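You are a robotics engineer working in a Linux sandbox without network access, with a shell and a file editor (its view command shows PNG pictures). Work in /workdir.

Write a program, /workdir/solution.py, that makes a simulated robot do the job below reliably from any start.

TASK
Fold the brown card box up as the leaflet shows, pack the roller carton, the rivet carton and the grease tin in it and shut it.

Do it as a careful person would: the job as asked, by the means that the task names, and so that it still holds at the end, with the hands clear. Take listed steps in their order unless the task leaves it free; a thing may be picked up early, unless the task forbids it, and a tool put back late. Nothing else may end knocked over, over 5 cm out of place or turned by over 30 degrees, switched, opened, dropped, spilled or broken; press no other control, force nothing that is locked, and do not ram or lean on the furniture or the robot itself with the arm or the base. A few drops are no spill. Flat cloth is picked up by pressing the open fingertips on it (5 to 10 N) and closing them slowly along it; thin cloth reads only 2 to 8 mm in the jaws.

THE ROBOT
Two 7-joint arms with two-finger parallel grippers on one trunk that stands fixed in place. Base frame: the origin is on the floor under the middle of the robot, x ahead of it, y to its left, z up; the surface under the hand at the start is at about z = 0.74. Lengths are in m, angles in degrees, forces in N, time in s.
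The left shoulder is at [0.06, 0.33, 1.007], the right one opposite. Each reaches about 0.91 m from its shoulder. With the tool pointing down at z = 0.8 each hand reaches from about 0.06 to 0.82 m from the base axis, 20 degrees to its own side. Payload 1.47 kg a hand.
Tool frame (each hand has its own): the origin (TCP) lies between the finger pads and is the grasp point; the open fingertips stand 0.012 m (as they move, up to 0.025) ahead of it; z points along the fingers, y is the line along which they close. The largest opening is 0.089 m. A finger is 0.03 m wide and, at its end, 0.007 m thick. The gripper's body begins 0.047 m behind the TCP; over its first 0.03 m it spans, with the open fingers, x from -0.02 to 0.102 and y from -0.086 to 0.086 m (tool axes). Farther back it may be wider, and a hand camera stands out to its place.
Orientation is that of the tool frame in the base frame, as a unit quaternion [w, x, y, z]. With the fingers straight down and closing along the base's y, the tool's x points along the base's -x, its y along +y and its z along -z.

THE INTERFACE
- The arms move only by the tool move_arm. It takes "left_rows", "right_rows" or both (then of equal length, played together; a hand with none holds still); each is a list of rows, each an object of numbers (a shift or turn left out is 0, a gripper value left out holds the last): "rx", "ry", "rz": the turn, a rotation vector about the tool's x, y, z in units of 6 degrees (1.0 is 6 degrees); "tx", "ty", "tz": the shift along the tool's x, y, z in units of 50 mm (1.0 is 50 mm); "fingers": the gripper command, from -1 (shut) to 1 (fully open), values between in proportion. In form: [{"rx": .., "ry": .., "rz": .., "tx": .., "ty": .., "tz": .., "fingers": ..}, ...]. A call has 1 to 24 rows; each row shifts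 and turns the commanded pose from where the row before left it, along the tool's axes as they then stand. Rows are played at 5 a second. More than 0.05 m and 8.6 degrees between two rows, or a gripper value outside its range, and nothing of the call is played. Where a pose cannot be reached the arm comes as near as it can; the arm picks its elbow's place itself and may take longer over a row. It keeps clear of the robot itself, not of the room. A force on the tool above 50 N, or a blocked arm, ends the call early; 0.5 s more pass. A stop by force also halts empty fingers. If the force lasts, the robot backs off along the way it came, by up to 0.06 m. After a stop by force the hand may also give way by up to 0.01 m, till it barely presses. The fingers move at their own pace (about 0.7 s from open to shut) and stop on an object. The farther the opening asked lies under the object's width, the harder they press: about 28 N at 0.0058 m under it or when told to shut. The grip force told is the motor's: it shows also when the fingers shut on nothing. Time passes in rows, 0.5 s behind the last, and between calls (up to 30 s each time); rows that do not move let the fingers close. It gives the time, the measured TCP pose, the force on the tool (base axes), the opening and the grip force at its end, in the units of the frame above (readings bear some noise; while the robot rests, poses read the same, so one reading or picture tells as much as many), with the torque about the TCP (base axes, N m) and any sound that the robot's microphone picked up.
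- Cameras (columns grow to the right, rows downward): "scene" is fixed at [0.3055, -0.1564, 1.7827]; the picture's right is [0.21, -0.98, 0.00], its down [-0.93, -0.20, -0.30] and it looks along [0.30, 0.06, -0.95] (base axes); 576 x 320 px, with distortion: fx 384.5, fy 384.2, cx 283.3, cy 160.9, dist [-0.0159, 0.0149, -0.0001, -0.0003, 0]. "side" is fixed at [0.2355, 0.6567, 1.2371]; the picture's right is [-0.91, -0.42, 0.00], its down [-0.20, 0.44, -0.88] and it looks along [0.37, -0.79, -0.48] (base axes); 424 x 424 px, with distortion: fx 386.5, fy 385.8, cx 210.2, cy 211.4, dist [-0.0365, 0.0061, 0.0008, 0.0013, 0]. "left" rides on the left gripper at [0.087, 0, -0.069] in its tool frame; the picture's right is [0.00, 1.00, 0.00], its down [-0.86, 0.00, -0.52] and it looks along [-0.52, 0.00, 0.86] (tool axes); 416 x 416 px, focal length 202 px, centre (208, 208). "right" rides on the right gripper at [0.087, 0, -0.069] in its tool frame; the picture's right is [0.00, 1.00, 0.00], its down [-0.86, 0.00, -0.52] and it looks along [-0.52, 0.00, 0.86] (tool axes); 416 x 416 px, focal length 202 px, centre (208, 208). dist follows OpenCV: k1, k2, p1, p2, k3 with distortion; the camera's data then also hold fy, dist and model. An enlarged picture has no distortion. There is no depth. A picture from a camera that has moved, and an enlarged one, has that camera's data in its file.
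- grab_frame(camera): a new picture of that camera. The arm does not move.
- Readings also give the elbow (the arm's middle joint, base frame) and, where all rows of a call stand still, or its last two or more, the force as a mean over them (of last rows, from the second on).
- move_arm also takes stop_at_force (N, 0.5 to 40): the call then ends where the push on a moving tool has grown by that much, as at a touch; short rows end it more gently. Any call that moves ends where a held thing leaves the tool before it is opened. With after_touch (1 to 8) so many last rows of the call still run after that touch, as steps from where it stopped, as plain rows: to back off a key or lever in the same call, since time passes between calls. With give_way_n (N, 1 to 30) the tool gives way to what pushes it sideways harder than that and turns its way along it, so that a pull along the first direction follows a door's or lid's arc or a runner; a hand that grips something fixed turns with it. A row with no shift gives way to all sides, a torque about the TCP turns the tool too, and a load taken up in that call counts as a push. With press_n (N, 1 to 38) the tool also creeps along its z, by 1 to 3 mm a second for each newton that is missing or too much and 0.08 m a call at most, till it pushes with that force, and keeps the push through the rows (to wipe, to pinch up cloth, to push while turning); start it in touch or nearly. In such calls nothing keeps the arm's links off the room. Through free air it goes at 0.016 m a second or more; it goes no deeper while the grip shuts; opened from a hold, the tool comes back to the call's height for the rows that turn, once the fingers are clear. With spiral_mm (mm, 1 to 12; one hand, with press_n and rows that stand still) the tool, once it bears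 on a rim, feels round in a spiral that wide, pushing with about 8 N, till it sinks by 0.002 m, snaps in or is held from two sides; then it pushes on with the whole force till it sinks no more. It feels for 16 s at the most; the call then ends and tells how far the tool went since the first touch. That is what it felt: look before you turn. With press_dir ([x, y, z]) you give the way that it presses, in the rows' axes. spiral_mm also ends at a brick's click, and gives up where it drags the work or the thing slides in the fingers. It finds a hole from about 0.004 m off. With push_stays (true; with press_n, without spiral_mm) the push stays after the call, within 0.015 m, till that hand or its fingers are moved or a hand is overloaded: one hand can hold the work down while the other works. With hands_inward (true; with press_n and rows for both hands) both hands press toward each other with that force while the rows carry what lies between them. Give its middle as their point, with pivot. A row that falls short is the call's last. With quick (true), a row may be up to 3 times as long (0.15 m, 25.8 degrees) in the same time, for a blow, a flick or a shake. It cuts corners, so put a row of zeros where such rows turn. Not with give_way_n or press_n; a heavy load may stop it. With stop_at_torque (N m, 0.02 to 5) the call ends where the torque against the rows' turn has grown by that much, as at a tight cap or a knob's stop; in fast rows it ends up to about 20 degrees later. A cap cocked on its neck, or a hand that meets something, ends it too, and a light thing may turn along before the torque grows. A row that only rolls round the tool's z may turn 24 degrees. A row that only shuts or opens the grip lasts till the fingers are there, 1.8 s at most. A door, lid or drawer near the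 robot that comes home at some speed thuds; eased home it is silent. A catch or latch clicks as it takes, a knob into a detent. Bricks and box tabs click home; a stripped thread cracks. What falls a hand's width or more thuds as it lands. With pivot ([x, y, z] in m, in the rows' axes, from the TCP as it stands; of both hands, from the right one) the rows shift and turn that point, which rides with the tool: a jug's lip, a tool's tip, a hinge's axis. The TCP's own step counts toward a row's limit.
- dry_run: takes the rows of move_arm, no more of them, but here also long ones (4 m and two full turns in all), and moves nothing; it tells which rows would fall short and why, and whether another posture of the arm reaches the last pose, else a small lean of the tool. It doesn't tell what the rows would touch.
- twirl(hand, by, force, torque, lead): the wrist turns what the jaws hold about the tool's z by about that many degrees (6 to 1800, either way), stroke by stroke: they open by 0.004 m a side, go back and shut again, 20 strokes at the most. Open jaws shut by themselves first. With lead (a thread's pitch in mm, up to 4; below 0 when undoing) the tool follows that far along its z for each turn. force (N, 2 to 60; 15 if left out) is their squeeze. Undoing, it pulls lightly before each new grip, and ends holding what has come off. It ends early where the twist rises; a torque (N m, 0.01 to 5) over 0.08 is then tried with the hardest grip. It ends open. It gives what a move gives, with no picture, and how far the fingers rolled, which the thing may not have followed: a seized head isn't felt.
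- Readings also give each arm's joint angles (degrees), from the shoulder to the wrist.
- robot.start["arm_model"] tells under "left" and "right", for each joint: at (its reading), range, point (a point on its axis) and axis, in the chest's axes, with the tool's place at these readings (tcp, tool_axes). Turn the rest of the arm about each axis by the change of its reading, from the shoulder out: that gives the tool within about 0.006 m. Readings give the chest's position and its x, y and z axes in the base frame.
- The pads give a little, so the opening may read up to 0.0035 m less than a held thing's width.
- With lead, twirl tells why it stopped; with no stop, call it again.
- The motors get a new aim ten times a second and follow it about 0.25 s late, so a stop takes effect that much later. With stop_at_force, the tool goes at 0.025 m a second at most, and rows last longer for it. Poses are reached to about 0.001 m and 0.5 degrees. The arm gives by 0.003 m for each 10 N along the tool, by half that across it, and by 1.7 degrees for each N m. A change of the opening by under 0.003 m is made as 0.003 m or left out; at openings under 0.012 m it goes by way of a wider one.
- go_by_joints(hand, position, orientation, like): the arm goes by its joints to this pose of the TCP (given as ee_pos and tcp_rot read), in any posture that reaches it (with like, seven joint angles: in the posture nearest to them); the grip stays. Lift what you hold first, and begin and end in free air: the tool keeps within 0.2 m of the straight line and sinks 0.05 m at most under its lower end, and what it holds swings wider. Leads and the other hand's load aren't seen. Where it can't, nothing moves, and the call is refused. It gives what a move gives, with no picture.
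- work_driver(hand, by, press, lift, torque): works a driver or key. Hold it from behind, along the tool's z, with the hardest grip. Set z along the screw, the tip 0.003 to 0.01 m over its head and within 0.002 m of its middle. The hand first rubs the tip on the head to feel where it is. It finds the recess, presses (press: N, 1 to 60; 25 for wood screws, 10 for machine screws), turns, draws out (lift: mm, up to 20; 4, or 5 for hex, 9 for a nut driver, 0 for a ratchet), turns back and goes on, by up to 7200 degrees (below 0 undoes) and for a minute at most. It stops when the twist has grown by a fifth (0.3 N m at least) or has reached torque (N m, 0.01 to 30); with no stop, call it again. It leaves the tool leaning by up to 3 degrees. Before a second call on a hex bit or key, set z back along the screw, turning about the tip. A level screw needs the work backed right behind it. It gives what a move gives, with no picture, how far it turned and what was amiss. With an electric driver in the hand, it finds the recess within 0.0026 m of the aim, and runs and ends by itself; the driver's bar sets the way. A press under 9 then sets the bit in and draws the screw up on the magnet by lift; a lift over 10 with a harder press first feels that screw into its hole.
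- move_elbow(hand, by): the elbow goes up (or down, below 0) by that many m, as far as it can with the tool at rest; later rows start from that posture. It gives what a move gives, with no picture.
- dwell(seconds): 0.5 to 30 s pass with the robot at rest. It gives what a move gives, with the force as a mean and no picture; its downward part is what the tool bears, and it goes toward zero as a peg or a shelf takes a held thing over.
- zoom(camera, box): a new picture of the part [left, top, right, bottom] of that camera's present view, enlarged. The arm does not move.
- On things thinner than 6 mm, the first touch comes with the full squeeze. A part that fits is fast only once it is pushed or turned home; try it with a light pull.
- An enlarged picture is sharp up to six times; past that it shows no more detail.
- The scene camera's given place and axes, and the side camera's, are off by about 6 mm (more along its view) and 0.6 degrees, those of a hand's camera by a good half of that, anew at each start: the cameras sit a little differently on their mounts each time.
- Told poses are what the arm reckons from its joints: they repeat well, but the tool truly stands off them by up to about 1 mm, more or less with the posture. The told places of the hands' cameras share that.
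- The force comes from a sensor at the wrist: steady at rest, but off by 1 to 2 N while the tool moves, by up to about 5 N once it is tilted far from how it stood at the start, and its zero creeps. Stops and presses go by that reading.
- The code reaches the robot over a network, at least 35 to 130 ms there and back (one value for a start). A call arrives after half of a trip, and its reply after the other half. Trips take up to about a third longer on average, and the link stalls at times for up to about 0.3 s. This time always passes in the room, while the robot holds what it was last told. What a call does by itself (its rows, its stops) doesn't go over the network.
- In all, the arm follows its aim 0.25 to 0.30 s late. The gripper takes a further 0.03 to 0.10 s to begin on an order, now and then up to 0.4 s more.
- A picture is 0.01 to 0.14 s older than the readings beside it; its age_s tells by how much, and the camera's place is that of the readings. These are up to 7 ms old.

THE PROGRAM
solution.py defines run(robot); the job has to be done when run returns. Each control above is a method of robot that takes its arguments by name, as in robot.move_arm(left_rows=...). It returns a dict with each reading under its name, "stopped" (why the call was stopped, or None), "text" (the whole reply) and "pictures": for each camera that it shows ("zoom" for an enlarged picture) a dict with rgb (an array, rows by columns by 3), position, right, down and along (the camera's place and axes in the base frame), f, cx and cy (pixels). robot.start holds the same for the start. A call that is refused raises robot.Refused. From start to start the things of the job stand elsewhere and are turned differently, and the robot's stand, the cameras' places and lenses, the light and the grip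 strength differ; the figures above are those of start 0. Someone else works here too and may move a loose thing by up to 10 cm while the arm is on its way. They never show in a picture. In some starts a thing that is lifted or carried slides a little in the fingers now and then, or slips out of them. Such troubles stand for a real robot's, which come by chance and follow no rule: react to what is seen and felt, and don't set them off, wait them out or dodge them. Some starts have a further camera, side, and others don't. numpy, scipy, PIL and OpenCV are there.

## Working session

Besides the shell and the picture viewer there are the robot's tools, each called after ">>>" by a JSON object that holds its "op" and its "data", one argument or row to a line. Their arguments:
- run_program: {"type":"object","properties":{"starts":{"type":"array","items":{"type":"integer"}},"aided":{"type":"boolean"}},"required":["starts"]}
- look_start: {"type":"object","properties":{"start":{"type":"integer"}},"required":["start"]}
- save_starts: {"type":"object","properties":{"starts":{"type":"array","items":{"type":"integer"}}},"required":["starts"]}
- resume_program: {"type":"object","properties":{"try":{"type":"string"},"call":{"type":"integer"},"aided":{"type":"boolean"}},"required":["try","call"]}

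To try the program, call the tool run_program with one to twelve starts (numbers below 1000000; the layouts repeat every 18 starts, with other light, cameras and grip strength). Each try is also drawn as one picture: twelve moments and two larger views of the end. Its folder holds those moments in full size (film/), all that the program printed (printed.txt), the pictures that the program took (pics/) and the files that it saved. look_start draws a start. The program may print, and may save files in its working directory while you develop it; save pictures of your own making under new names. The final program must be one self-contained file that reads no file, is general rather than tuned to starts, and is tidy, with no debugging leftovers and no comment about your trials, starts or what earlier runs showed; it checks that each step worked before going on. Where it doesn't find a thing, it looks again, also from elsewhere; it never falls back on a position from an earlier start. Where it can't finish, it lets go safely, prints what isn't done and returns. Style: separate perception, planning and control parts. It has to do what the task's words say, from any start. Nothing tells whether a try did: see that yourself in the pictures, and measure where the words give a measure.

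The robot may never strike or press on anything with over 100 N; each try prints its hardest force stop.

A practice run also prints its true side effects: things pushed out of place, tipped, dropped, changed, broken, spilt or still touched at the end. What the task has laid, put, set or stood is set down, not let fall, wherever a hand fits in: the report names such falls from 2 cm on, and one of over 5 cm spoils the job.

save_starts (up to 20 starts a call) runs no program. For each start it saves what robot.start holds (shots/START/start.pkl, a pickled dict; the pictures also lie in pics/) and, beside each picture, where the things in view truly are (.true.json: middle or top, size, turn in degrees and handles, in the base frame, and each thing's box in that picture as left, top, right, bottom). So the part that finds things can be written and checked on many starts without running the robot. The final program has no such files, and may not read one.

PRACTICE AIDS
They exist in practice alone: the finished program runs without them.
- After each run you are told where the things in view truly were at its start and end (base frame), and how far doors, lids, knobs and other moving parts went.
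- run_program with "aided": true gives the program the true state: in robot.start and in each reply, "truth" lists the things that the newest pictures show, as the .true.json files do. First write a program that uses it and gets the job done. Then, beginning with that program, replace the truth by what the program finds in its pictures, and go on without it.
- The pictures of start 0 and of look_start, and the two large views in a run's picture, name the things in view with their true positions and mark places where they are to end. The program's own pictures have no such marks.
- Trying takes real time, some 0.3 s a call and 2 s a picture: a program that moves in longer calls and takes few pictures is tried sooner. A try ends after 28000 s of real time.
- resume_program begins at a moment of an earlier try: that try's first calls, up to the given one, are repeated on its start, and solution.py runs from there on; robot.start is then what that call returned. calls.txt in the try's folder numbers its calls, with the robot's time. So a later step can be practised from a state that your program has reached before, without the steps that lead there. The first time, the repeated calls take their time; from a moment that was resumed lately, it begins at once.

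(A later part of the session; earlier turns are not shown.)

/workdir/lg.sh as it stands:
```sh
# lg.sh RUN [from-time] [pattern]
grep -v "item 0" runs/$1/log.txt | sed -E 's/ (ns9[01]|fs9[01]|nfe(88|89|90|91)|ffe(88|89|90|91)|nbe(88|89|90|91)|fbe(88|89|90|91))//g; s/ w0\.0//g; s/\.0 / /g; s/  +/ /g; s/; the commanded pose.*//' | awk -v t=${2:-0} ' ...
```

>>> {"op": "run_program", "data": {
  "starts": [212,213,214,215,216,217,218,219,220]
}}

```text
start 212: the program ran to its end; ended at 1008 s after 583 calls; force stops 0; side effects: none; picture: runs/061_start212/film.png
truly, at the start (base frame, m): brown card box middle [0.466, -0.02, 0.741], turned 179.0 degrees; roller carton middle [0.488, 0.237, 0.75], turned 129.0 degrees; brown card box inside top [0.466, -0.021, 0.743], turned 179.0 degrees; rivet carton middle [0.604, 0.211, 0.748], turned 4.0 degrees; grease tin middle [0.569, -0.472, 0.748], turned -10.0 degrees; brown card box wall top middle [0.47, 0.128, 0.741], turned to -0.0 degrees (shut 90.0, open 0.0); brown card box inner wall middle [0.47, 0.158, 0.741], turned to -0.0 degrees (shut 90.0, open 0.0); brown card box front wall middle [0.469, 0.099, 0.741], turned to -0.0 degrees (shut 90.0, open 0.0); brown card box back wall middle [0.464, -0.138, 0.741], turned to -0.0 degrees (shut 90.0, open 0.0); brown card box lid middle [0.461, -0.251, 0.741], turned to 0.0 degrees (shut 90.0, open 0.0); brown card box right back ear middle [0.351, -0.135, 0.741], turned to 0.0 degrees (shut 90.0, open 0.0); brown card box right front ear middle [0.356, 0.1, 0.741], turned to -0.0 degrees (shut 90.0, open 0.0); brown card box right lid wing middle [0.358, -0.252, 0.741], turned to 0.0 degrees (shut 90.0, open 0.0); brown card box left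 front ear middle [0.582, 0.095, 0.741], turned to -0.0 degrees (shut 90.0, open 0.0); brown card box left back ear middle [0.577, -0.14, 0.741], turned to 0.0 degrees (shut 90.0, open 0.0); brown card box left lid wing middle [0.564, -0.257, 0.741], turned to 0.0 degrees (shut 90.0, open 0.0)
truly, at the end (base frame, m): brown card box middle [0.489, -0.037, 0.741], turned -179.0 degrees; roller carton middle [0.461, -0.077, 0.753], turned -180.0 degrees; brown card box inside top [0.489, -0.039, 0.743], turned -179.0 degrees; rivet carton middle [0.454, -0.006, 0.751], turned 1.0 degrees; grease tin middle [0.528, -0.021, 0.751], turned -9.0 degrees; brown card box wall top middle [0.488, 0.052, 0.795], turned to 84.3 degrees (shut 90.0, open 0.0); brown card box lid flap middle [0.488, 0.043, 0.771], turned to 87.0 degrees (shut 90.0, open 0.0); brown card box front wall middle [0.488, 0.055, 0.768], turned to 89.5 degrees (shut 90.0, open 0.0); brown card box inner wall middle [0.488, 0.048, 0.769], turned to 94.9 degrees (shut 90.0, open 0.0); brown card box lid middle [0.489, -0.044, 0.794], turned to 92.8 degrees (shut 90.0, open 0.0); brown card box right front ear middle [0.431, 0.051, 0.768], turned to 89.6 degrees (shut 90.0, open 0.0); brown card box left front ear middle [0.545, 0.052, 0.768], turned to 89.6 degrees (shut 90.0, open 0.0); brown card box left lid wing middle [0.568, -0.04, 0.773], turned to 98.0 degrees (shut 90.0, open 0.0); brown card box right lid wing middle [0.409, -0.042, 0.773], turned to 95.5 degrees (shut 90.0, open 0.0); brown card box back wall middle [0.49, -0.13, 0.768], turned to 87.7 degrees (shut 90.0, open 0.0); brown card box left side middle [0.576, -0.036, 0.768], turned to 90.1 degrees (shut 90.0, open 0.0)
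truly, parts that move: brown card box wall top turns from 90 (shut) to 0 (open) degrees: -0 at the start, -0 to 152.9 on the way, 84.3 at the end; brown card box inner wall turns from 90 (shut) to 0 (open) degrees: -0 at the start, -0.8 to 106.8 on the way, 94.9 at the end; brown card box front wall turns from 90 (shut) to 0 (open) degrees: -0 at the start, -0.1 to 90 on the way, 89.5 at the end; brown card box back wall turns from 90 (shut) to 0 (open) degrees: -0 at the start, -0.1 to 87.7 on the way, 87.7 at the end; brown card box lid turns from 90 (shut) to 0 (open) degrees: 0 at the start, -0.7 to 92.8 on the way, 92.8 at the end; brown card box right back ear turns from 90 (shut) to 0 (open) degrees: 0 at the start, -27.9 to 153.9 on the way, 89.4 at the end; brown card box right front ear turns from 90 (shut) to 0 (open) degrees: -0 at the start, -27.9 to 153.7 on the way, 89.6 at the end; brown card box right lid wing turns from 90 (shut) to 0 (open) degrees: 0 at the start, 0 to 160.2 on the way, 95.5 at the end
The box is folded, packed and shut.

start 213: the program ran to its end; ended at 1093 s after 607 calls; force stops 0; side effects: none; picture: runs/061_start213/film.png
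truly, at the start (base frame, m): brown card box middle [0.542, 0.094, 0.741], turned 171.0 degrees; roller carton middle [0.755, 0.258, 0.75], turned 66.0 degrees; brown card box inside top [0.542, 0.092, 0.743], turned 171.0 degrees; rivet carton middle [0.467, 0.348, 0.748], turned 129.0 degrees; grease tin middle [0.502, -0.332, 0.748], turned -179.0 degrees; brown card box right lid wing middle [0.406, -0.123, 0.741], turned to 0.0 degrees (shut 90.0, open 0.0); brown card box lid middle [0.508, -0.135, 0.741], turned to 0.0 degrees (shut 90.0, open 0.0); brown card box right back ear middle [0.413, -0.006, 0.741], turned to 0.0 degrees (shut 90.0, open 0.0); brown card box back wall middle [0.525, -0.023, 0.741], turned to -0.0 degrees (shut 90.0, open 0.0); brown card box inner wall middle [0.568, 0.27, 0.741], turned to -0.0 degrees (shut 90.0, open 0.0); brown card box wall top middle [0.564, 0.241, 0.741], turned to -0.0 degrees (shut 90.0, open 0.0); brown card box front wall middle [0.56, 0.211, 0.741], turned to -0.0 degrees (shut 90.0, open 0.0); brown card box right front ear middle [0.448, 0.227, 0.741], turned to -0.0 degrees (shut 90.0, open 0.0); brown card box lid flap middle [0.492, -0.242, 0.741], turned to 0.0 degrees (shut 90.0, open 0.0); brown card box left lid wing middle [0.609, -0.153, 0.741], turned to 0.0 degrees (shut 90.0, open 0.0); brown card box left back ear middle [0.636, -0.039, 0.741], turned to 0.0 degrees (shut 90.0, open 0.0)
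truly, at the end (base frame, m): brown card box middle [0.502, 0.098, 0.741], turned 176.0 degrees; roller carton middle [0.474, 0.062, 0.753], turned 175.0 degrees; brown card box inside top [0.502, 0.096, 0.743], turned 176.0 degrees; rivet carton middle [0.471, 0.133, 0.751], turned 176.0 degrees; grease tin middle [0.544, 0.116, 0.751], turned 177.0 degrees; brown card box wall top middle [0.509, 0.186, 0.795], turned to 84.4 degrees (shut 90.0, open 0.0); brown card box lid flap middle [0.508, 0.178, 0.772], turned to 87.2 degrees (shut 90.0, open 0.0); brown card box front wall middle [0.509, 0.19, 0.768], turned to 89.5 degrees (shut 90.0, open 0.0); brown card box inner wall middle [0.508, 0.182, 0.769], turned to 94.8 degrees (shut 90.0, open 0.0); brown card box right front ear middle [0.451, 0.19, 0.768], turned to 89.6 degrees (shut 90.0, open 0.0); brown card box lid middle [0.501, 0.091, 0.794], turned to 92.5 degrees (shut 90.0, open 0.0); brown card box left front ear middle [0.566, 0.182, 0.768], turned to 89.6 degrees (shut 90.0, open 0.0); brown card box right lid wing middle [0.422, 0.1, 0.773], turned to 95.6 degrees (shut 90.0, open 0.0); brown card box left lid wing middle [0.58, 0.088, 0.774], turned to 97.8 degrees (shut 90.0, open 0.0); brown card box right side middle [0.415, 0.105, 0.768], turned to 89.5 degrees (shut 90.0, open 0.0); brown card box back wall middle [0.495, 0.006, 0.768], turned to 87.7 degrees (shut 90.0, open 0.0)
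truly, parts that move: brown card box right lid wing turns from 90 (shut) to 0 (open) degrees: 0 at the start, -0.2 to 160.7 on the way, 95.6 at the end; brown card box lid turns from 90 (shut) to 0 (open) degrees: 0 at the start, -0.9 to 92.6 on the way, 92.5 at the end; brown card box right back ear turns from 90 (shut) to 0 (open) degrees: 0 at the start, -28 to 152.6 on the way, 89.1 at the end; brown card box back wall turns from 90 (shut) to 0 (open) degrees: -0 at the start, -0.1 to 87.7 on the way, 87.7 at the end; brown card box inner wall turns from 90 (shut) to 0 (open) degrees: -0 at the start, -1 to 106.8 on the way, 94.8 at the end; brown card box wall top turns from 90 (shut) to 0 (open) degrees: -0 at the start, -0 to 153.6 on the way, 84.4 at the end; brown card box front wall turns from 90 (shut) to 0 (open) degrees: -0 at the start, -0.1 to 89.9 on the way, 89.5 at the end; brown card box right front ear turns from 90 (shut) to 0 (open) degrees: -0 at the start, -28 to 154.8 on the way, 89.6 at the end
fold the flap: the finger slipped off the edge
The box is folded, packed and shut.

start 214: the program ran to its end; ended at 997 s after 564 calls; force stops 0; side effects: none; picture: runs/061_start214/film.png
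truly, at the start (base frame, m): brown card box middle [0.544, 0.086, 0.741], turned -178.0 degrees; roller carton middle [0.494, 0.382, 0.75], turned -102.0 degrees; brown card box inside top [0.544, 0.084, 0.743], turned -178.0 degrees; rivet carton middle [0.756, 0.304, 0.748], turned -128.0 degrees; grease tin middle [0.552, -0.372, 0.748], turned 0.0 degrees; brown card box right lid wing middle [0.45, -0.153, 0.741], turned to 0.0 degrees (shut 90.0, open 0.0); brown card box lid middle [0.553, -0.145, 0.741], turned to 0.0 degrees (shut 90.0, open 0.0); brown card box right back ear middle [0.436, -0.036, 0.741], turned to 0.0 degrees (shut 90.0, open 0.0); brown card box lid flap middle [0.557, -0.254, 0.741], turned to 0.0 degrees (shut 90.0, open 0.0); brown card box back wall middle [0.549, -0.032, 0.741], turned to -0.0 degrees (shut 90.0, open 0.0); brown card box left lid wing middle [0.656, -0.145, 0.741], turned to 0.0 degrees (shut 90.0, open 0.0); brown card box left back ear middle [0.662, -0.027, 0.741], turned to 0.0 degrees (shut 90.0, open 0.0); brown card box right side middle [0.431, 0.082, 0.741], turned to -0.0 degrees (shut 90.0, open 0.0); brown card box right front ear middle [0.427, 0.199, 0.741], turned to -0.0 degrees (shut 90.0, open 0.0); brown card box inner wall middle [0.538, 0.263, 0.741], turned to -0.0 degrees (shut 90.0, open 0.0); brown card box wall top middle [0.539, 0.234, 0.741], turned to -0.0 degrees (shut 90.0, open 0.0)
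truly, at the end (base frame, m): brown card box middle [0.536, 0.004, 0.741], turned 180.0 degrees; roller carton middle [0.508, -0.033, 0.753], turned 179.0 degrees; brown card box inside top [0.536, 0.002, 0.743], turned 180.0 degrees; rivet carton middle [0.502, 0.038, 0.751], turned 180.0 degrees; grease tin middle [0.581, 0.016, 0.751], turned -105.0 degrees; brown card box wall top middle [0.536, 0.092, 0.795], turned to 84.7 degrees (shut 90.0, open 0.0); brown card box lid flap middle [0.536, 0.084, 0.773], turned to 87.4 degrees (shut 90.0, open 0.0); brown card box front wall middle [0.536, 0.095, 0.768], turned to 89.5 degrees (shut 90.0, open 0.0); brown card box inner wall middle [0.536, 0.088, 0.769], turned to 94.5 degrees (shut 90.0, open 0.0); brown card box lid middle [0.536, -0.003, 0.795], turned to 92.3 degrees (shut 90.0, open 0.0); brown card box right front ear middle [0.479, 0.092, 0.768], turned to 89.6 degrees (shut 90.0, open 0.0); brown card box left front ear middle [0.594, 0.092, 0.768], turned to 89.6 degrees (shut 90.0, open 0.0); brown card box right lid wing middle [0.456, 0.001, 0.774], turned to 96.3 degrees (shut 90.0, open 0.0); brown card box left lid wing middle [0.616, -0.001, 0.774], turned to 96.4 degrees (shut 90.0, open 0.0); brown card box right side middle [0.449, 0.004, 0.768], turned to 89.8 degrees (shut 90.0, open 0.0); brown card box left side middle [0.623, 0.003, 0.768], turned to 89.5 degrees (shut 90.0, open 0.0)
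truly, parts that move: brown card box right lid wing turns from 90 (shut) to 0 (open) degrees: 0 at the start, -0.1 to 160.8 on the way, 96.3 at the end; brown card box lid turns from 90 (shut) to 0 (open) degrees: 0 at the start, -0.7 to 92.6 on the way, 92.3 at the end; brown card box right back ear turns from 90 (shut) to 0 (open) degrees: 0 at the start, -40.8 to 149.3 on the way, 87.2 at the end; brown card box lid flap turns from 90 (shut) to 0 (open) degrees: 0 at the start, 0 to 131.1 on the way, 87.4 at the end; brown card box back wall turns from 90 (shut) to 0 (open) degrees: -0 at the start, -0.1 to 90.5 on the way, 90.5 at the end; brown card box left lid wing turns from 90 (shut) to 0 (open) degrees: 0 at the start, 0 to 160.9 on the way, 96.4 at the end; brown card box left back ear turns from 90 (shut) to 0 (open) degrees: 0 at the start, -27.9 to 152.4 on the way, 89.2 at the end; brown card box right side turns from 90 (shut) to 0 (open) degrees: -0 at the start, -0.2 to 149.9 on the way, 89.8 at the end
The box is folded, packed and shut.

start 215: the program ran to its end; ended at 1012 s after 559 calls; force stops 0; side effects: none; picture: runs/061_start215/film.png
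truly, at the start (base frame, m): brown card box middle [0.564, 0.074, 0.741], turned 173.0 degrees; roller carton middle [0.493, 0.349, 0.75], turned 32.0 degrees; brown card box inside top [0.564, 0.072, 0.743], turned 173.0 degrees; rivet carton middle [0.677, 0.382, 0.748], turned 156.0 degrees; grease tin middle [0.605, -0.34, 0.748], turned -31.0 degrees; brown card box right back ear middle [0.437, -0.029, 0.741], turned to 0.0 degrees (shut 90.0, open 0.0); brown card box right lid wing middle [0.433, -0.146, 0.741], turned to 0.0 degrees (shut 90.0, open 0.0); brown card box back wall middle [0.549, -0.043, 0.741], turned to -0.0 degrees (shut 90.0, open 0.0); brown card box lid middle [0.535, -0.156, 0.741], turned to 0.0 degrees (shut 90.0, open 0.0); brown card box right side middle [0.452, 0.088, 0.741], turned to -0.0 degrees (shut 90.0, open 0.0); brown card box left back ear middle [0.662, -0.057, 0.741], turned to 0.0 degrees (shut 90.0, open 0.0); brown card box lid flap middle [0.522, -0.263, 0.741], turned to 0.0 degrees (shut 90.0, open 0.0); brown card box left lid wing middle [0.637, -0.172, 0.741], turned to 0.0 degrees (shut 90.0, open 0.0); brown card box left side middle [0.676, 0.06, 0.741], turned to -0.0 degrees (shut 90.0, open 0.0); brown card box right front ear middle [0.466, 0.205, 0.741], turned to -0.0 degrees (shut 90.0, open 0.0); brown card box front wall middle [0.578, 0.191, 0.741], turned to -0.0 degrees (shut 90.0, open 0.0)
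truly, at the end (base frame, m): brown card box middle [0.537, 0.046, 0.741], turned 178.0 degrees; roller carton middle [0.509, 0.008, 0.753], turned -2.0 degrees; brown card box inside top [0.537, 0.044, 0.743], turned 178.0 degrees; rivet carton middle [0.506, 0.079, 0.751], turned 178.0 degrees; grease tin middle [0.579, 0.058, 0.751], turned -3.0 degrees; brown card box wall top middle [0.54, 0.135, 0.795], turned to 85.5 degrees (shut 90.0, open 0.0); brown card box lid flap middle [0.539, 0.126, 0.772], turned to 87.2 degrees (shut 90.0, open 0.0); brown card box front wall middle [0.54, 0.138, 0.768], turned to 89.5 degrees (shut 90.0, open 0.0); brown card box inner wall middle [0.539, 0.131, 0.769], turned to 93.7 degrees (shut 90.0, open 0.0); brown card box right front ear middle [0.482, 0.136, 0.768], turned to 89.6 degrees (shut 90.0, open 0.0); brown card box lid middle [0.537, 0.039, 0.794], turned to 92.5 degrees (shut 90.0, open 0.0); brown card box left front ear middle [0.597, 0.133, 0.768], turned to 89.6 degrees (shut 90.0, open 0.0); brown card box right lid wing middle [0.457, 0.045, 0.773], turned to 95.4 degrees (shut 90.0, open 0.0); brown card box left lid wing middle [0.617, 0.04, 0.774], turned to 96.8 degrees (shut 90.0, open 0.0); brown card box right side middle [0.451, 0.048, 0.768], turned to 89.6 degrees (shut 90.0, open 0.0); brown card box back wall middle [0.535, -0.047, 0.768], turned to 87.6 degrees (shut 90.0, open 0.0)
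truly, parts that move: brown card box right back ear turns from 90 (shut) to 0 (open) degrees: 0 at the start, -32 to 152.6 on the way, 88.9 at the end; brown card box right lid wing turns from 90 (shut) to 0 (open) degrees: 0 at the start, -0.2 to 160.4 on the way, 95.4 at the end; brown card box back wall turns from 90 (shut) to 0 (open) degrees: -0 at the start, -0.1 to 90.5 on the way, 87.6 at the end; brown card box lid turns from 90 (shut) to 0 (open) degrees: 0 at the start, -0.7 to 92.5 on the way, 92.5 at the end; brown card box right side turns from 90 (shut) to 0 (open) degrees: -0 at the start, -0.1 to 147.8 on the way, 89.6 at the end; brown card box left back ear turns from 90 (shut) to 0 (open) degrees: 0 at the start, -28.6 to 151 on the way, 88.3 at the end; brown card box lid flap turns from 90 (shut) to 0 (open) degrees: 0 at the start, 0 to 130.1 on the way, 87.2 at the end; brown card box left lid wing turns from 90 (shut) to 0 (open) degrees: 0 at the start, 0 to 161.6 on the way, 96.8 at the end
The box is folded, packed and shut.

start 216: the program ran to its end; ended at 993 s after 559 calls; force stops 0; side effects: none; picture: runs/061_start216/film.png
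truly, at the start (base frame, m): brown card box middle [0.591, -0.059, 0.741], turned -176.0 degrees; roller carton middle [0.48, 0.193, 0.75], turned 129.0 degrees; brown card box inside top [0.591, -0.061, 0.743], turned -176.0 degrees; rivet carton middle [0.772, 0.164, 0.748], turned 171.0 degrees; grease tin middle [0.692, -0.465, 0.748], turned -8.0 degrees; brown card box right lid wing middle [0.506, -0.301, 0.741], turned to 0.0 degrees (shut 90.0, open 0.0); brown card box lid middle [0.608, -0.29, 0.741], turned to 0.0 degrees (shut 90.0, open 0.0); brown card box right back ear middle [0.487, -0.185, 0.741], turned to 0.0 degrees (shut 90.0, open 0.0); brown card box back wall middle [0.599, -0.177, 0.741], turned to -0.0 degrees (shut 90.0, open 0.0); brown card box lid flap middle [0.616, -0.398, 0.741], turned to 0.0 degrees (shut 90.0, open 0.0); brown card box right front ear middle [0.469, 0.05, 0.741], turned to -0.0 degrees (shut 90.0, open 0.0); brown card box left lid wing middle [0.71, -0.286, 0.741], turned to 0.0 degrees (shut 90.0, open 0.0); brown card box inner wall middle [0.577, 0.118, 0.741], turned to -0.0 degrees (shut 90.0, open 0.0); brown card box wall top middle [0.58, 0.089, 0.741], turned to -0.0 degrees (shut 90.0, open 0.0); brown card box left back ear middle [0.712, -0.168, 0.741], turned to 0.0 degrees (shut 90.0, open 0.0); brown card box front wall middle [0.582, 0.059, 0.741], turned to -0.0 degrees (shut 90.0, open 0.0)
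truly, at the end (base frame, m): brown card box middle [0.538, -0.009, 0.741], turned -180.0 degrees; roller carton middle [0.512, -0.046, 0.753], turned -180.0 degrees; brown card box inside top [0.538, -0.01, 0.743], turned -180.0 degrees; rivet carton middle [0.504, 0.023, 0.751], turned -180.0 degrees; grease tin middle [0.579, 0.005, 0.751], turned -8.0 degrees; brown card box wall top middle [0.538, 0.08, 0.795], turned to 84.4 degrees (shut 90.0, open 0.0); brown card box lid flap middle [0.538, 0.071, 0.775], turned to 88.0 degrees (shut 90.0, open 0.0); brown card box front wall middle [0.538, 0.083, 0.768], turned to 89.5 degrees (shut 90.0, open 0.0); brown card box inner wall middle [0.538, 0.076, 0.769], turned to 94.8 degrees (shut 90.0, open 0.0); brown card box lid middle [0.538, -0.016, 0.796], turned to 91.7 degrees (shut 90.0, open 0.0); brown card box right front ear middle [0.48, 0.08, 0.768], turned to 89.6 degrees (shut 90.0, open 0.0); brown card box left front ear middle [0.595, 0.08, 0.768], turned to 89.6 degrees (shut 90.0, open 0.0); brown card box left lid wing middle [0.618, -0.012, 0.775], turned to 96.4 degrees (shut 90.0, open 0.0); brown card box right lid wing middle [0.458, -0.012, 0.775], turned to 94.9 degrees (shut 90.0, open 0.0); brown card box right side middle [0.451, -0.009, 0.768], turned to 89.4 degrees (shut 90.0, open 0.0); brown card box left side middle [0.625, -0.008, 0.768], turned to 89.4 degrees (shut 90.0, open 0.0)
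truly, parts that move: brown card box right lid wing turns from 90 (shut) to 0 (open) degrees: 0 at the start, -0.1 to 161 on the way, 94.9 at the end; brown card box lid turns from 90 (shut) to 0 (open) degrees: 0 at the start, -0.7 to 91.7 on the way, 91.7 at the end; brown card box right back ear turns from 90 (shut) to 0 (open) degrees: 0 at the start, -30 to 150.6 on the way, 87.8 at the end; brown card box back wall turns from 90 (shut) to 0 (open) degrees: -0 at the start, -0.3 to 90.5 on the way, 87.6 at the end; brown card box lid flap turns from 90 (shut) to 0 (open) degrees: 0 at the start, 0 to 131.3 on the way, 88 at the end; brown card box right front ear turns from 90 (shut) to 0 (open) degrees: -0 at the start, -30.1 to 151 on the way, 89.6 at the end; brown card box left lid wing turns from 90 (shut) to 0 (open) degrees: 0 at the start, 0 to 161.1 on the way, 96.4 at the end; brown card box inner wall turns from 90 (shut) to 0 (open) degrees: -0 at the start, -0.8 to 105.7 on the way, 94.8 at the end
The box is folded, packed and shut.

start 217: the program ran to its end; ended at 1046 s after 596 calls; force stops 0; side effects: none; picture: runs/061_start217/film.png
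truly, at the start (base frame, m): brown card box middle [0.563, -0.026, 0.741], turned 170.0 degrees; roller carton middle [0.571, 0.241, 0.75], turned -168.0 degrees; brown card box inside top [0.563, -0.028, 0.743], turned 170.0 degrees; rivet carton middle [0.468, 0.246, 0.748], turned -22.0 degrees; grease tin middle [0.745, -0.481, 0.748], turned 49.0 degrees; brown card box right front ear middle [0.473, 0.11, 0.741], turned to -0.0 degrees (shut 90.0, open 0.0); brown card box right back ear middle [0.431, -0.122, 0.741], turned to 0.0 degrees (shut 90.0, open 0.0); brown card box right lid wing middle [0.419, -0.239, 0.741], turned to 0.0 degrees (shut 90.0, open 0.0); brown card box wall top middle [0.59, 0.119, 0.741], turned to -0.0 degrees (shut 90.0, open 0.0); brown card box inner wall middle [0.595, 0.148, 0.741], turned to -0.0 degrees (shut 90.0, open 0.0); brown card box right side middle [0.452, -0.006, 0.741], turned to -0.0 degrees (shut 90.0, open 0.0); brown card box front wall middle [0.584, 0.09, 0.741], turned to -0.0 degrees (shut 90.0, open 0.0); brown card box back wall middle [0.542, -0.143, 0.741], turned to -0.0 degrees (shut 90.0, open 0.0); brown card box lid middle [0.521, -0.254, 0.741], turned to 0.0 degrees (shut 90.0, open 0.0); brown card box lid flap middle [0.502, -0.36, 0.741], turned to 0.0 degrees (shut 90.0, open 0.0); brown card box left lid wing middle [0.622, -0.276, 0.741], turned to 0.0 degrees (shut 90.0, open 0.0)
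truly, at the end (base frame, m): brown card box middle [0.592, 0.07, 0.741], turned 180.0 degrees; roller carton middle [0.568, 0.031, 0.753], turned 180.0 degrees; brown card box inside top [0.592, 0.068, 0.743], turned 180.0 degrees; rivet carton middle [0.559, 0.101, 0.751], turned 0.0 degrees; grease tin middle [0.633, 0.09, 0.751], turned 124.0 degrees; brown card box wall top middle [0.593, 0.158, 0.795], turned to 84.7 degrees (shut 90.0, open 0.0); brown card box lid flap middle [0.593, 0.15, 0.773], turned to 87.4 degrees (shut 90.0, open 0.0); brown card box front wall middle [0.593, 0.162, 0.768], turned to 89.5 degrees (shut 90.0, open 0.0); brown card box inner wall middle [0.593, 0.154, 0.769], turned to 94.5 degrees (shut 90.0, open 0.0); brown card box lid middle [0.592, 0.063, 0.795], turned to 92.3 degrees (shut 90.0, open 0.0); brown card box right front ear middle [0.535, 0.158, 0.768], turned to 89.6 degrees (shut 90.0, open 0.0); brown card box left front ear middle [0.65, 0.158, 0.768], turned to 89.6 degrees (shut 90.0, open 0.0); leaflet middle [0.834, -0.125, 0.887], turned -90.0 degrees; brown card box right lid wing middle [0.512, 0.066, 0.774], turned to 95.0 degrees (shut 90.0, open 0.0); brown card box left lid wing middle [0.672, 0.066, 0.774], turned to 97.0 degrees (shut 90.0, open 0.0); brown card box right side middle [0.506, 0.07, 0.768], turned to 89.5 degrees (shut 90.0, open 0.0)
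truly, parts that move: brown card box right front ear turns from 90 (shut) to 0 (open) degrees: -0 at the start, -30.9 to 154.7 on the way, 89.6 at the end; brown card box right back ear turns from 90 (shut) to 0 (open) degrees: 0 at the start, -30.9 to 153.4 on the way, 89.2 at the end; brown card box right lid wing turns from 90 (shut) to 0 (open) degrees: 0 at the start, 0 to 158.7 on the way, 95 at the end; brown card box wall top turns from 90 (shut) to 0 (open) degrees: -0 at the start, -0 to 152 on the way, 84.7 at the end; brown card box inner wall turns from 90 (shut) to 0 (open) degrees: -0 at the start, -0 to 106.6 on the way, 94.5 at the end; brown card box right side turns from 90 (shut) to 0 (open) degrees: -0 at the start, -0.1 to 147.5 on the way, 89.5 at the end; brown card box front wall turns from 90 (shut) to 0 (open) degrees: -0 at the start, -0.1 to 89.9 on the way, 89.5 at the end; brown card box back wall turns from 90 (shut) to 0 (open) degrees: -0 at the start, -0.1 to 16.2 on the way, 16.2 at the end
The box is folded, packed and shut.

start 218: the program ran to its end; ended at 1055 s after 604 calls; force stops 0; side effects: none; picture: runs/061_start218/film.png
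truly, at the start (base frame, m): brown card box middle [0.586, -0.012, 0.741], turned 162.0 degrees; roller carton middle [0.554, 0.317, 0.75], turned -94.0 degrees; brown card box inside top [0.586, -0.014, 0.743], turned 162.0 degrees; rivet carton middle [0.711, 0.253, 0.748], turned -131.0 degrees; grease tin middle [0.554, -0.423, 0.748], turned 154.0 degrees; brown card box inner wall middle [0.64, 0.157, 0.741], turned to -0.0 degrees (shut 90.0, open 0.0); brown card box right front ear middle [0.514, 0.134, 0.741], turned to -0.0 degrees (shut 90.0, open 0.0); brown card box right lid wing middle [0.417, -0.204, 0.741], turned to 0.0 degrees (shut 90.0, open 0.0); brown card box wall top middle [0.631, 0.129, 0.741], turned to -0.0 degrees (shut 90.0, open 0.0); brown card box right back ear middle [0.443, -0.09, 0.741], turned to 0.0 degrees (shut 90.0, open 0.0); brown card box front wall middle [0.622, 0.101, 0.741], turned to -0.0 degrees (shut 90.0, open 0.0); brown card box lid middle [0.516, -0.232, 0.741], turned to 0.0 degrees (shut 90.0, open 0.0); brown card box back wall middle [0.55, -0.125, 0.741], turned to -0.0 degrees (shut 90.0, open 0.0); brown card box lid flap middle [0.483, -0.336, 0.741], turned to 0.0 degrees (shut 90.0, open 0.0); brown card box right side middle [0.479, 0.022, 0.741], turned to 0.0 degrees (shut 90.0, open 0.0); brown card box left front ear middle [0.73, 0.066, 0.741], turned to -0.0 degrees (shut 90.0, open 0.0)
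truly, at the end (base frame, m): brown card box middle [0.543, 0.0, 0.741], turned -179.0 degrees; roller carton middle [0.518, -0.038, 0.753], turned -180.0 degrees; brown card box inside top [0.543, -0.001, 0.743], turned -179.0 degrees; rivet carton middle [0.509, 0.031, 0.751], turned -180.0 degrees; grease tin middle [0.586, 0.013, 0.751], turned 153.0 degrees; brown card box wall top middle [0.542, 0.089, 0.795], turned to 85.2 degrees (shut 90.0, open 0.0); brown card box lid flap middle [0.542, 0.081, 0.774], turned to 87.8 degrees (shut 90.0, open 0.0); brown card box front wall middle [0.542, 0.092, 0.768], turned to 89.5 degrees (shut 90.0, open 0.0); brown card box inner wall middle [0.542, 0.085, 0.769], turned to 94.0 degrees (shut 90.0, open 0.0); brown card box lid middle [0.543, -0.007, 0.795], turned to 91.9 degrees (shut 90.0, open 0.0); brown card box left front ear middle [0.6, 0.089, 0.768], turned to 89.6 degrees (shut 90.0, open 0.0); brown card box right front ear middle [0.485, 0.088, 0.768], turned to 89.6 degrees (shut 90.0, open 0.0); brown card box left lid wing middle [0.622, -0.002, 0.775], turned to 98.0 degrees (shut 90.0, open 0.0); brown card box right lid wing middle [0.463, -0.004, 0.775], turned to 96.3 degrees (shut 90.0, open 0.0); brown card box left side middle [0.63, 0.001, 0.768], turned to 89.5 degrees (shut 90.0, open 0.0); brown card box back wall middle [0.544, -0.092, 0.768], turned to 87.6 degrees (shut 90.0, open 0.0)
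truly, parts that move: brown card box inner wall turns from 90 (shut) to 0 (open) degrees: -0 at the start, -1.1 to 106 on the way, 94 at the end; brown card box right front ear turns from 90 (shut) to 0 (open) degrees: -0 at the start, -27.9 to 150 on the way, 89.6 at the end; brown card box right lid wing turns from 90 (shut) to 0 (open) degrees: 0 at the start, -1.8 to 160.8 on the way, 96.3 at the end; brown card box wall top turns from 90 (shut) to 0 (open) degrees: -0 at the start, -0 to 153.1 on the way, 85.2 at the end; brown card box right back ear turns from 90 (shut) to 0 (open) degrees: 0 at the start, -27.9 to 152.2 on the way, 88.8 at the end; brown card box front wall turns from 90 (shut) to 0 (open) degrees: -0 at the start, -0.1 to 89.9 on the way, 89.5 at the end; brown card box lid turns from 90 (shut) to 0 (open) degrees: 0 at the start, -0.7 to 92.1 on the way, 91.9 at the end; brown card box back wall turns from 90 (shut) to 0 (open) degrees: -0 at the start, -0.1 to 90.5 on the way, 87.6 at the end
The box is folded, packed and shut.

start 219: the program ran to its end; ended at 1025 s after 587 calls; force stops 0; side effects: none; picture: runs/061_start219/film.png
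truly, at the start (base frame, m): brown card box middle [0.653, 0.03, 0.741], turned 164.0 degrees; roller carton middle [0.587, 0.374, 0.75], turned -108.0 degrees; brown card box inside top [0.653, 0.028, 0.743], turned 164.0 degrees; rivet carton middle [0.758, 0.27, 0.748], turned 171.0 degrees; grease tin middle [0.597, -0.39, 0.748], turned 170.0 degrees; brown card box right back ear middle [0.512, -0.053, 0.741], turned to 0.0 degrees (shut 90.0, open 0.0); brown card box right lid wing middle [0.49, -0.168, 0.741], turned to 0.0 degrees (shut 90.0, open 0.0); brown card box lid middle [0.59, -0.193, 0.741], turned to 0.0 degrees (shut 90.0, open 0.0); brown card box back wall middle [0.621, -0.084, 0.741], turned to -0.0 degrees (shut 90.0, open 0.0); brown card box right side middle [0.544, 0.061, 0.741], turned to 0.0 degrees (shut 90.0, open 0.0); brown card box lid flap middle [0.561, -0.297, 0.741], turned to 0.0 degrees (shut 90.0, open 0.0); brown card box right front ear middle [0.577, 0.174, 0.741], turned to -0.0 degrees (shut 90.0, open 0.0); brown card box left lid wing middle [0.688, -0.224, 0.741], turned to 0.0 degrees (shut 90.0, open 0.0); brown card box left back ear middle [0.73, -0.114, 0.741], turned to 0.0 degrees (shut 90.0, open 0.0); brown card box left side middle [0.762, -0.001, 0.741], turned to 0.0 degrees (shut 90.0, open 0.0); brown card box front wall middle [0.685, 0.144, 0.741], turned to -0.0 degrees (shut 90.0, open 0.0)
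truly, at the end (base frame, m): brown card box middle [0.588, 0.025, 0.741], turned -179.0 degrees; roller carton middle [0.564, -0.013, 0.753], turned -180.0 degrees; brown card box inside top [0.588, 0.024, 0.743], turned -179.0 degrees; rivet carton middle [0.555, 0.055, 0.751], turned -179.0 degrees; grease tin middle [0.63, 0.04, 0.751], turned 125.0 degrees; brown card box wall top middle [0.587, 0.114, 0.795], turned to 87.0 degrees (shut 90.0, open 0.0); brown card box lid flap middle [0.587, 0.106, 0.772], turned to 87.1 degrees (shut 90.0, open 0.0); brown card box front wall middle [0.587, 0.117, 0.768], turned to 89.5 degrees (shut 90.0, open 0.0); brown card box inner wall middle [0.587, 0.11, 0.769], turned to 92.2 degrees (shut 90.0, open 0.0); brown card box lid middle [0.588, 0.018, 0.794], turned to 92.6 degrees (shut 90.0, open 0.0); brown card box left front ear middle [0.644, 0.114, 0.768], turned to 89.6 degrees (shut 90.0, open 0.0); brown card box right front ear middle [0.53, 0.113, 0.768], turned to 89.6 degrees (shut 90.0, open 0.0); brown card box left lid wing middle [0.668, 0.023, 0.773], turned to 96.8 degrees (shut 90.0, open 0.0); brown card box right lid wing middle [0.508, 0.021, 0.773], turned to 95.4 degrees (shut 90.0, open 0.0); brown card box left side middle [0.675, 0.026, 0.768], turned to 90.2 degrees (shut 90.0, open 0.0); brown card box back wall middle [0.589, -0.067, 0.768], turned to 87.7 degrees (shut 90.0, open 0.0)
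truly, parts that move: brown card box right back ear turns from 90 (shut) to 0 (open) degrees: 0 at the start, -27.9 to 152.1 on the way, 88.1 at the end; brown card box right lid wing turns from 90 (shut) to 0 (open) degrees: 0 at the start, -5.6 to 159.4 on the way, 95.4 at the end; brown card box lid turns from 90 (shut) to 0 (open) degrees: 0 at the start, -0.8 to 92.6 on the way, 92.6 at the end; brown card box back wall turns from 90 (shut) to 0 (open) degrees: -0 at the start, -0.1 to 87.7 on the way, 87.7 at the end; brown card box right side turns from 90 (shut) to 0 (open) degrees: 0 at the start, -3.6 to 146.4 on the way, 89.5 at the end; brown card box lid flap turns from 90 (shut) to 0 (open) degrees: 0 at the start, 0 to 131.2 on the way, 87.1 at the end; brown card box right front ear turns from 90 (shut) to 0 (open) degrees: -0 at the start, -27.9 to 151.8 on the way, 89.6 at the end; brown card box left lid wing turns from 90 (shut) to 0 (open) degrees: 0 at the start, 0 to 161.6 on the way, 96.8 at the end
The box is folded, packed and shut.

start 220: the program ran to its end; ended at 1015 s after 582 calls; force stops 0; side effects: none; picture: runs/061_start220/film.png
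truly, at the start (base frame, m): brown card box middle [0.616, 0.008, 0.741], turned 167.0 degrees; roller carton middle [0.711, 0.331, 0.75], turned -157.0 degrees; brown card box inside top [0.615, 0.006, 0.743], turned 167.0 degrees; rivet carton middle [0.557, 0.284, 0.748], turned 154.0 degrees; grease tin middle [0.635, -0.375, 0.748], turned 122.0 degrees; brown card box right back ear middle [0.48, -0.082, 0.741], turned to 0.0 degrees (shut 90.0, open 0.0); brown card box right lid wing middle [0.464, -0.199, 0.741], turned to 0.0 degrees (shut 90.0, open 0.0); brown card box back wall middle [0.59, -0.108, 0.741], turned to -0.0 degrees (shut 90.0, open 0.0); brown card box lid middle [0.565, -0.218, 0.741], turned to 0.0 degrees (shut 90.0, open 0.0); brown card box right side middle [0.505, 0.032, 0.741], turned to -0.0 degrees (shut 90.0, open 0.0); brown card box right front ear middle [0.531, 0.147, 0.741], turned to -0.0 degrees (shut 90.0, open 0.0); brown card box lid flap middle [0.541, -0.324, 0.741], turned to 0.0 degrees (shut 90.0, open 0.0); brown card box left lid wing middle [0.665, -0.244, 0.741], turned to 0.0 degrees (shut 90.0, open 0.0); brown card box left back ear middle [0.7, -0.132, 0.741], turned to 0.0 degrees (shut 90.0, open 0.0); brown card box inner wall middle [0.655, 0.181, 0.741], turned to -0.0 degrees (shut 90.0, open 0.0); brown card box wall top middle [0.648, 0.152, 0.741], turned to -0.0 degrees (shut 90.0, open 0.0)
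truly, at the end (base frame, m): brown card box middle [0.589, 0.043, 0.741], turned -180.0 degrees; roller carton middle [0.564, 0.002, 0.753], turned -180.0 degrees; brown card box inside top [0.589, 0.041, 0.743], turned -180.0 degrees; rivet carton middle [0.554, 0.073, 0.751], turned -180.0 degrees; grease tin middle [0.632, 0.058, 0.751], turned 123.0 degrees; brown card box wall top middle [0.588, 0.131, 0.795], turned to 85.2 degrees (shut 90.0, open 0.0); brown card box lid flap middle [0.588, 0.123, 0.772], turned to 87.2 degrees (shut 90.0, open 0.0); brown card box front wall middle [0.588, 0.134, 0.768], turned to 89.5 degrees (shut 90.0, open 0.0); brown card box inner wall middle [0.588, 0.127, 0.769], turned to 94.0 degrees (shut 90.0, open 0.0); brown card box lid middle [0.589, 0.035, 0.794], turned to 92.5 degrees (shut 90.0, open 0.0); brown card box left front ear middle [0.645, 0.131, 0.768], turned to 89.6 degrees (shut 90.0, open 0.0); brown card box right front ear middle [0.531, 0.131, 0.768], turned to 89.6 degrees (shut 90.0, open 0.0); brown card box left lid wing middle [0.668, 0.039, 0.774], turned to 97.9 degrees (shut 90.0, open 0.0); brown card box right lid wing middle [0.508, 0.038, 0.774], turned to 95.1 degrees (shut 90.0, open 0.0); brown card box left side middle [0.675, 0.043, 0.768], turned to 89.9 degrees (shut 90.0, open 0.0); brown card box right side middle [0.502, 0.042, 0.768], turned to 89.5 degrees (shut 90.0, open 0.0)
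truly, parts that move: brown card box right back ear turns from 90 (shut) to 0 (open) degrees: 0 at the start, -27.9 to 153.1 on the way, 89.6 at the end; brown card box right lid wing turns from 90 (shut) to 0 (open) degrees: 0 at the start, -5.1 to 158.8 on the way, 95.1 at the end; brown card box back wall turns from 90 (shut) to 0 (open) degrees: -0 at the start, -0.1 to 90.5 on the way, 90.5 at the end; brown card box lid turns from 90 (shut) to 0 (open) degrees: 0 at the start, -0.7 to 92.5 on the way, 92.5 at the end; brown card box right side turns from 90 (shut) to 0 (open) degrees: -0 at the start, -1.3 to 146.7 on the way, 89.5 at the end; brown card box right front ear turns from 90 (shut) to 0 (open) degrees: -0 at the start, -27.9 to 152 on the way, 89.6 at the end; brown card box lid flap turns from 90 (shut) to 0 (open) degrees: 0 at the start, 0 to 131.6 on the way, 87.2 at the end; brown card box left lid wing turns from 90 (shut) to 0 (open) degrees: 0 at the start, 0 to 163.5 on the way, 97.9 at the end
The box is folded, packed and shut.
```

```bash
cd /workdir; for r in 054_start204 061_start213; do sh lg.sh $r | awk '/fold the flap/{f=1} /pack the roller/{f=0} f' | grep -v glance | sed 's/ T *$//' | cut -c1-130; done; echo; grep -h -A12 "==== fold the flap" runs/06[01]*/log.txt | grep -E " pre " | cut -c1-75
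```

```text
666.9 ==== fold the flap
place 59 None None []
 touch right True z -0.1 want 0
 touch left True z 3.4 want 3
685 hold l [ 0.6 -199.7 6.5] F[-2.3 8.3 27.6]
688.3 pre r [ -0.3 -367.9 0.1] F[ -0.6 -13.6 7.9] l [ 0.6 -199.8 6.5] F[-2.1 8.2 27.7]
691.7 lift20 r [ -0.3 -365.6 12.3] F[ 1.8 -14.4 0.6] l [ 0.5 -199.7 6.4] F[-2.2 8.4 27.6]
694.7 lift38 r [ -1.7 -315.5 11.7] F[0.5 0. 0. ] l [ 0.6 -199.8 6.5] F[-1.8 7.9 27.1]
TROUBLE the finger slipped off the edge
704.3 WATCH 54 485.4 109.4 y-1.2 fw90 wt84 iw96 flap3 nw96 fwg98 [275. 0.] 
704.3 ==== fold the flap
place 58 None None []
 touch right True z -0.1 want 0
 touch left True z 3.4 want 3
724.8 hold l [ 0. -200.9 6.3] F[-2.2 8.4 27.9]
728.1 pre r [ -1.6 -369.2 0.4] F[ -0.2 -15.1 6.5] l [ 0. -200.9 6.3] F[-1.9 8.8 27.8]
731.5 lift20 r [ -1.8 -365.3 13.1] F[ 1. -14.6 2.7] l [ 0.1 -200.9 6.3] F[-2.1 8.9 27.9]
734.5 lift38 r [ -1.7 -356. 27.8] F[ -0.9 -11.5 7. ] l [ 0.1 -201. 6.3] F[-2. 8.8 28.1]
736.7 lift50 r [ -1.8 -345.8 35.2] F[-2.8 -9.6 10.7] l [ 0.1 -200.9 6.3] F[-1.8 8.6 27.6]
744.9 swept r [ 0.2 -306.4 25.3] F[-0.6 -2.2 0.9]
761.4 held r [ -0.3 -305.3 24.7] F[ 0. -1.9 0.7]
772.6 WATCH 59 485.1 107.8 y-1.3 ns92 fw89 wt84 iw96 flap79 nw96 fwg98 [262. 0.] 
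708.5 ==== fold the flap
place 60 None None []
 touch right True z 0.1 want 0
 touch left True z 4.1 want 3
730.3 hold l [ -0.3 -200.4 7.4] F[-1.4 7.8 26.2]
733.8 pre r [ -0.9 -368.9 0.4] F[ 0.5 -14.2 5.9] l [ -0.3 -200.5 7.4] F[-1.2 7.8 26.4]
737.3 lift20 r [ -1.3 -366.5 11.8] F[ 1.1 -15. 0.6] l [ -0.3 -200.4 7.3] F[-1.5 8. 26.4]
740.3 lift38 r [ -2.5 -312.3 10.4] F[ 0.4 -0.5 0.1] l [ -0.3 -200.4 7.4] F[-1.4 7.6 26. ]
TROUBLE the finger slipped off the edge
750.1 WATCH 50 500.9 98.1 y-4.4 ffe92 fw88 wt84 iw96 flap-8 nw96 fwg98 [268. 0.] 
750.1 ==== fold the flap
place 60 None None []
 touch right True z 0.2 want 0
 touch left True z 4.2 want 3
772.9 hold l [ -0.7 -201.4 7.2] F[-2.1 8.5 27.5]
776.4 pre r [ -0.9 -368.9 0.3] F[ -1.9 -14.4 6.8] l [ -0.7 -201.5 7.2] F[-1.9 8.1 27. ]
779.8 lift20 r [ -1.1 -365.5 12.6] F[ 0.8 -13.8 1. ] l [ -0.7 -201.5 7.2] F[-2.5 8.6 27.7]
782.9 lift38 r [ -1. -356.9 27.2] F[ -1.3 -12.6 6.7] l [ -0.7 -201.5 7.2] F[-2. 8.3 27.2]
785.1 lift50 r [ -0.7 -348.1 34.4] F[-2.7 -9.9 9.2] l [ -0.6 -201.3 7.2] F[-1.8 8.2 26.8]
793.7 swept r [ 0.1 -306.4 25.3] F[-0.3 -3. 0.5]
810.7 held r [ 0.6 -305.3 25.6] F[-0.6 -1.7 1.2]
823.9 WATCH 55 501.1 97.1 y-4.4 ffe92 fw88 wt84 iw96 flap79 nw96 fwg98 [263. 0.] 

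737.0  pre r [  -1.3 -369.1   -0. ] F[  0.9 -14.5   5.8] w0.0 l [   0.6 -19
711.1  pre r [  -0.3 -370.6    1.6] F[  1.4 -13.9   4.2] w0.0 l [   0.4 -20
797.8  pre r [  -0.7 -369.9    0.5] F[ -0.4 -13.7   4.9] w0.0 l [   1.3 -19
780.5  pre r [  -0.8 -367.5    0.4] F[ -0.1 -13.8   4.8] w0.0 l [   0.5 -19
747.5  pre r [  -1.4 -367.9    0.5] F[ -0.9 -12.9   5.7] w0.0 l [   0.3 -19
758.2  pre r [  -0.3 -369.2    0.1] F[  0.5 -13.3   4.4] w0.0 l [   0.2 -20
731.4  pre r [  -1.4 -368.1    0.3] F[ -0.1 -14.    5.2] w0.0 l [   0.9 -20
733.8  pre r [  -0.9 -368.9    0.4] F[  0.5 -14.2   5.9] w0.0 l [  -0.3 -20
776.4  pre r [  -0.9 -368.9    0.3] F[ -1.9 -14.4   6.8] w0.0 l [  -0.7 -20
721.9  pre r [  -1.3 -367.2   -0. ] F[ -1.1 -13.2   5.6] w0.0 l [  -0.2 -20
729.9  pre r [  -1.9 -367.8    0.1] F[ -1.2 -13.3   6.9] w0.0 l [  -0.2 -20
719.8  pre r [  -0.5 -368.6   -0.1] F[  0.1 -13.5   5.2] w0.0 l [   1.1 -20
776.0  pre r [  -0.7 -368.2    0.1] F[ -2.3 -12.3   6. ] w0.0 l [   0.6 -20
752.5  pre r [  -0.7 -368.3   -0. ] F[  0.1 -13.9   5.4] w0.0 l [  -0.2 -20
725.3  pre r [  -0.9 -368.5   -0.1] F[ -0.2 -13.2   6.1] w0.0 l [  -0.3 -20
713.5  pre r [  -0.3 -367.8    0.2] F[  0.2 -13.4   5. ] w0.0 l [  -0.6 -20
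```

```bash
cd /workdir && head -30 v/w2.py; python3 - <<'E'
import glob,re
import numpy as np
out=[]
for f in sorted(glob.glob('runs/05[1-4]*/log.txt')+glob.glob('runs/06*/log.txt')):
    L=open(f).read().split('\n'); step=None; res=[]
    for i,l in enumerate(L):
        m=re.search(r'==== pack the (\w+)',l)
        if '====' in l: step=m and m[1]
        if step and ' down ' in l:
            size={'roller':80,'rivet':60,'grease':50}[step]
            j=next(k for k in range(i,len(L)) if 'WATCH' in L[k]); sc=[]
            for k in range(j+1,j+8):
                m2=re.match(r'\s+item 0 ([\d.]+) (\d+)',L[k]) if k<len(L) else None
                if not m2: break
                if int(m2[2])==size: sc.append(float(m2[1]))
            res.append(sc[0] if sc else None)
    out.append('%s %s'%(f[14:-8],res))
print('; '.join(out))
E
```

```text
import sys,pickle,glob; sys.path.insert(0,'.')
exec(open('solution.py').read())
from multiprocessing import Pool
def one(f):
    D=pickle.load(open(f,'rb'))
    if not D['creases']: return
    TRUTH.clear(); TRUTH.update(D['truth'])
    views=[View(h,D['pics'][h],D['mounts'][h]) for h in HANDS]
    g=[Box(0,0,0).having(v) for v in D['guesses']]
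    prev=sorted(glob.glob(f.rsplit('/',1)[0]+'/d*_watch.pkl')); i=prev.index(f)
    if i: g.append(Box(0,0,0).having(pickle.load(open(prev[i-1],'rb'))['box']))
    b=track_box(views,g,D['creases']); t=dev_box()
    if t is None: return
    e={SHORT[k]:round(b.folds[k]-t.folds[k]) for k in D['creases'] if abs(b.folds[k]-t.folds[k])>5}
    if e or b.distance(t)>2.5: return f,e,round(b.distance(t),1),{SHORT[k]:round(t.folds[k]) for k in D['creases']}
fs=sorted(sum([glob.glob('runs/%s*/d*_watch.pkl'%r) for r in sys.argv[1:]],[]))
with Pool(6) as p:
    for r in p.imap(one,fs):
        if r: print(*r)
print(len(fs))
25 [1.33, 1.68, 1.22]; 26 [1.37, 1.84, 1.37]; 27 [1.5, 1.81, 1.36]; 28 [1.52, 1.85, 1.42]; 30 [1.1, 1.59, 1.22]; 38 [1.08, 1.57, 1.17]; 32 [1.37, 1.75, 1.19]; 33 [1.15, 1.58, 1.49]; 34 [1.29, 1.78, 1.36]; 35 [1.33, 1.88, 1.26]; 37 [1.2, 1.66, 0.0, 1.25]; 59 [1.31, 1.72, 1.48]; 36 [1.21, 1.5, 1.12]; 47 [1.3, 1.72, 1.33]; 200 [1.29, 1.65, 1.25]; 201 [1.26, 1.91, 1.42]; 202 [1.27, 1.97, 1.37]; 203 [1.5, 1.9, 1.34]; 204 [1.05, 1.67, 1.14]; 205 [1.41, 1.78, 1.36]; 206 [1.28, 1.91, 0.97]; 207 [1.29, 1.76, 1.47]; 208 [1.17, 1.8, 1.39]; 209 [1.37, 1.9, 1.34]; 210 [1.05, 1.58, 1.19]; 211 [1.23, 1.58, 1.49]; 212 [1.4, 1.73, 1.35]; 213 [1.67, 1.22, 1.8, 1.36]; 214 [1.38, 1.64, 1.49]; 215 [1.25, 1.8, 1.32]; 216 [1.23, 1.8, 1.31]; 217 [1.48, 1.93, 1.32]; 218 [1.41, 1.87, 1.38]; 219 [1.41, 1.91, 1.4]; 220 [1.51, 1.88, 1.46]
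```

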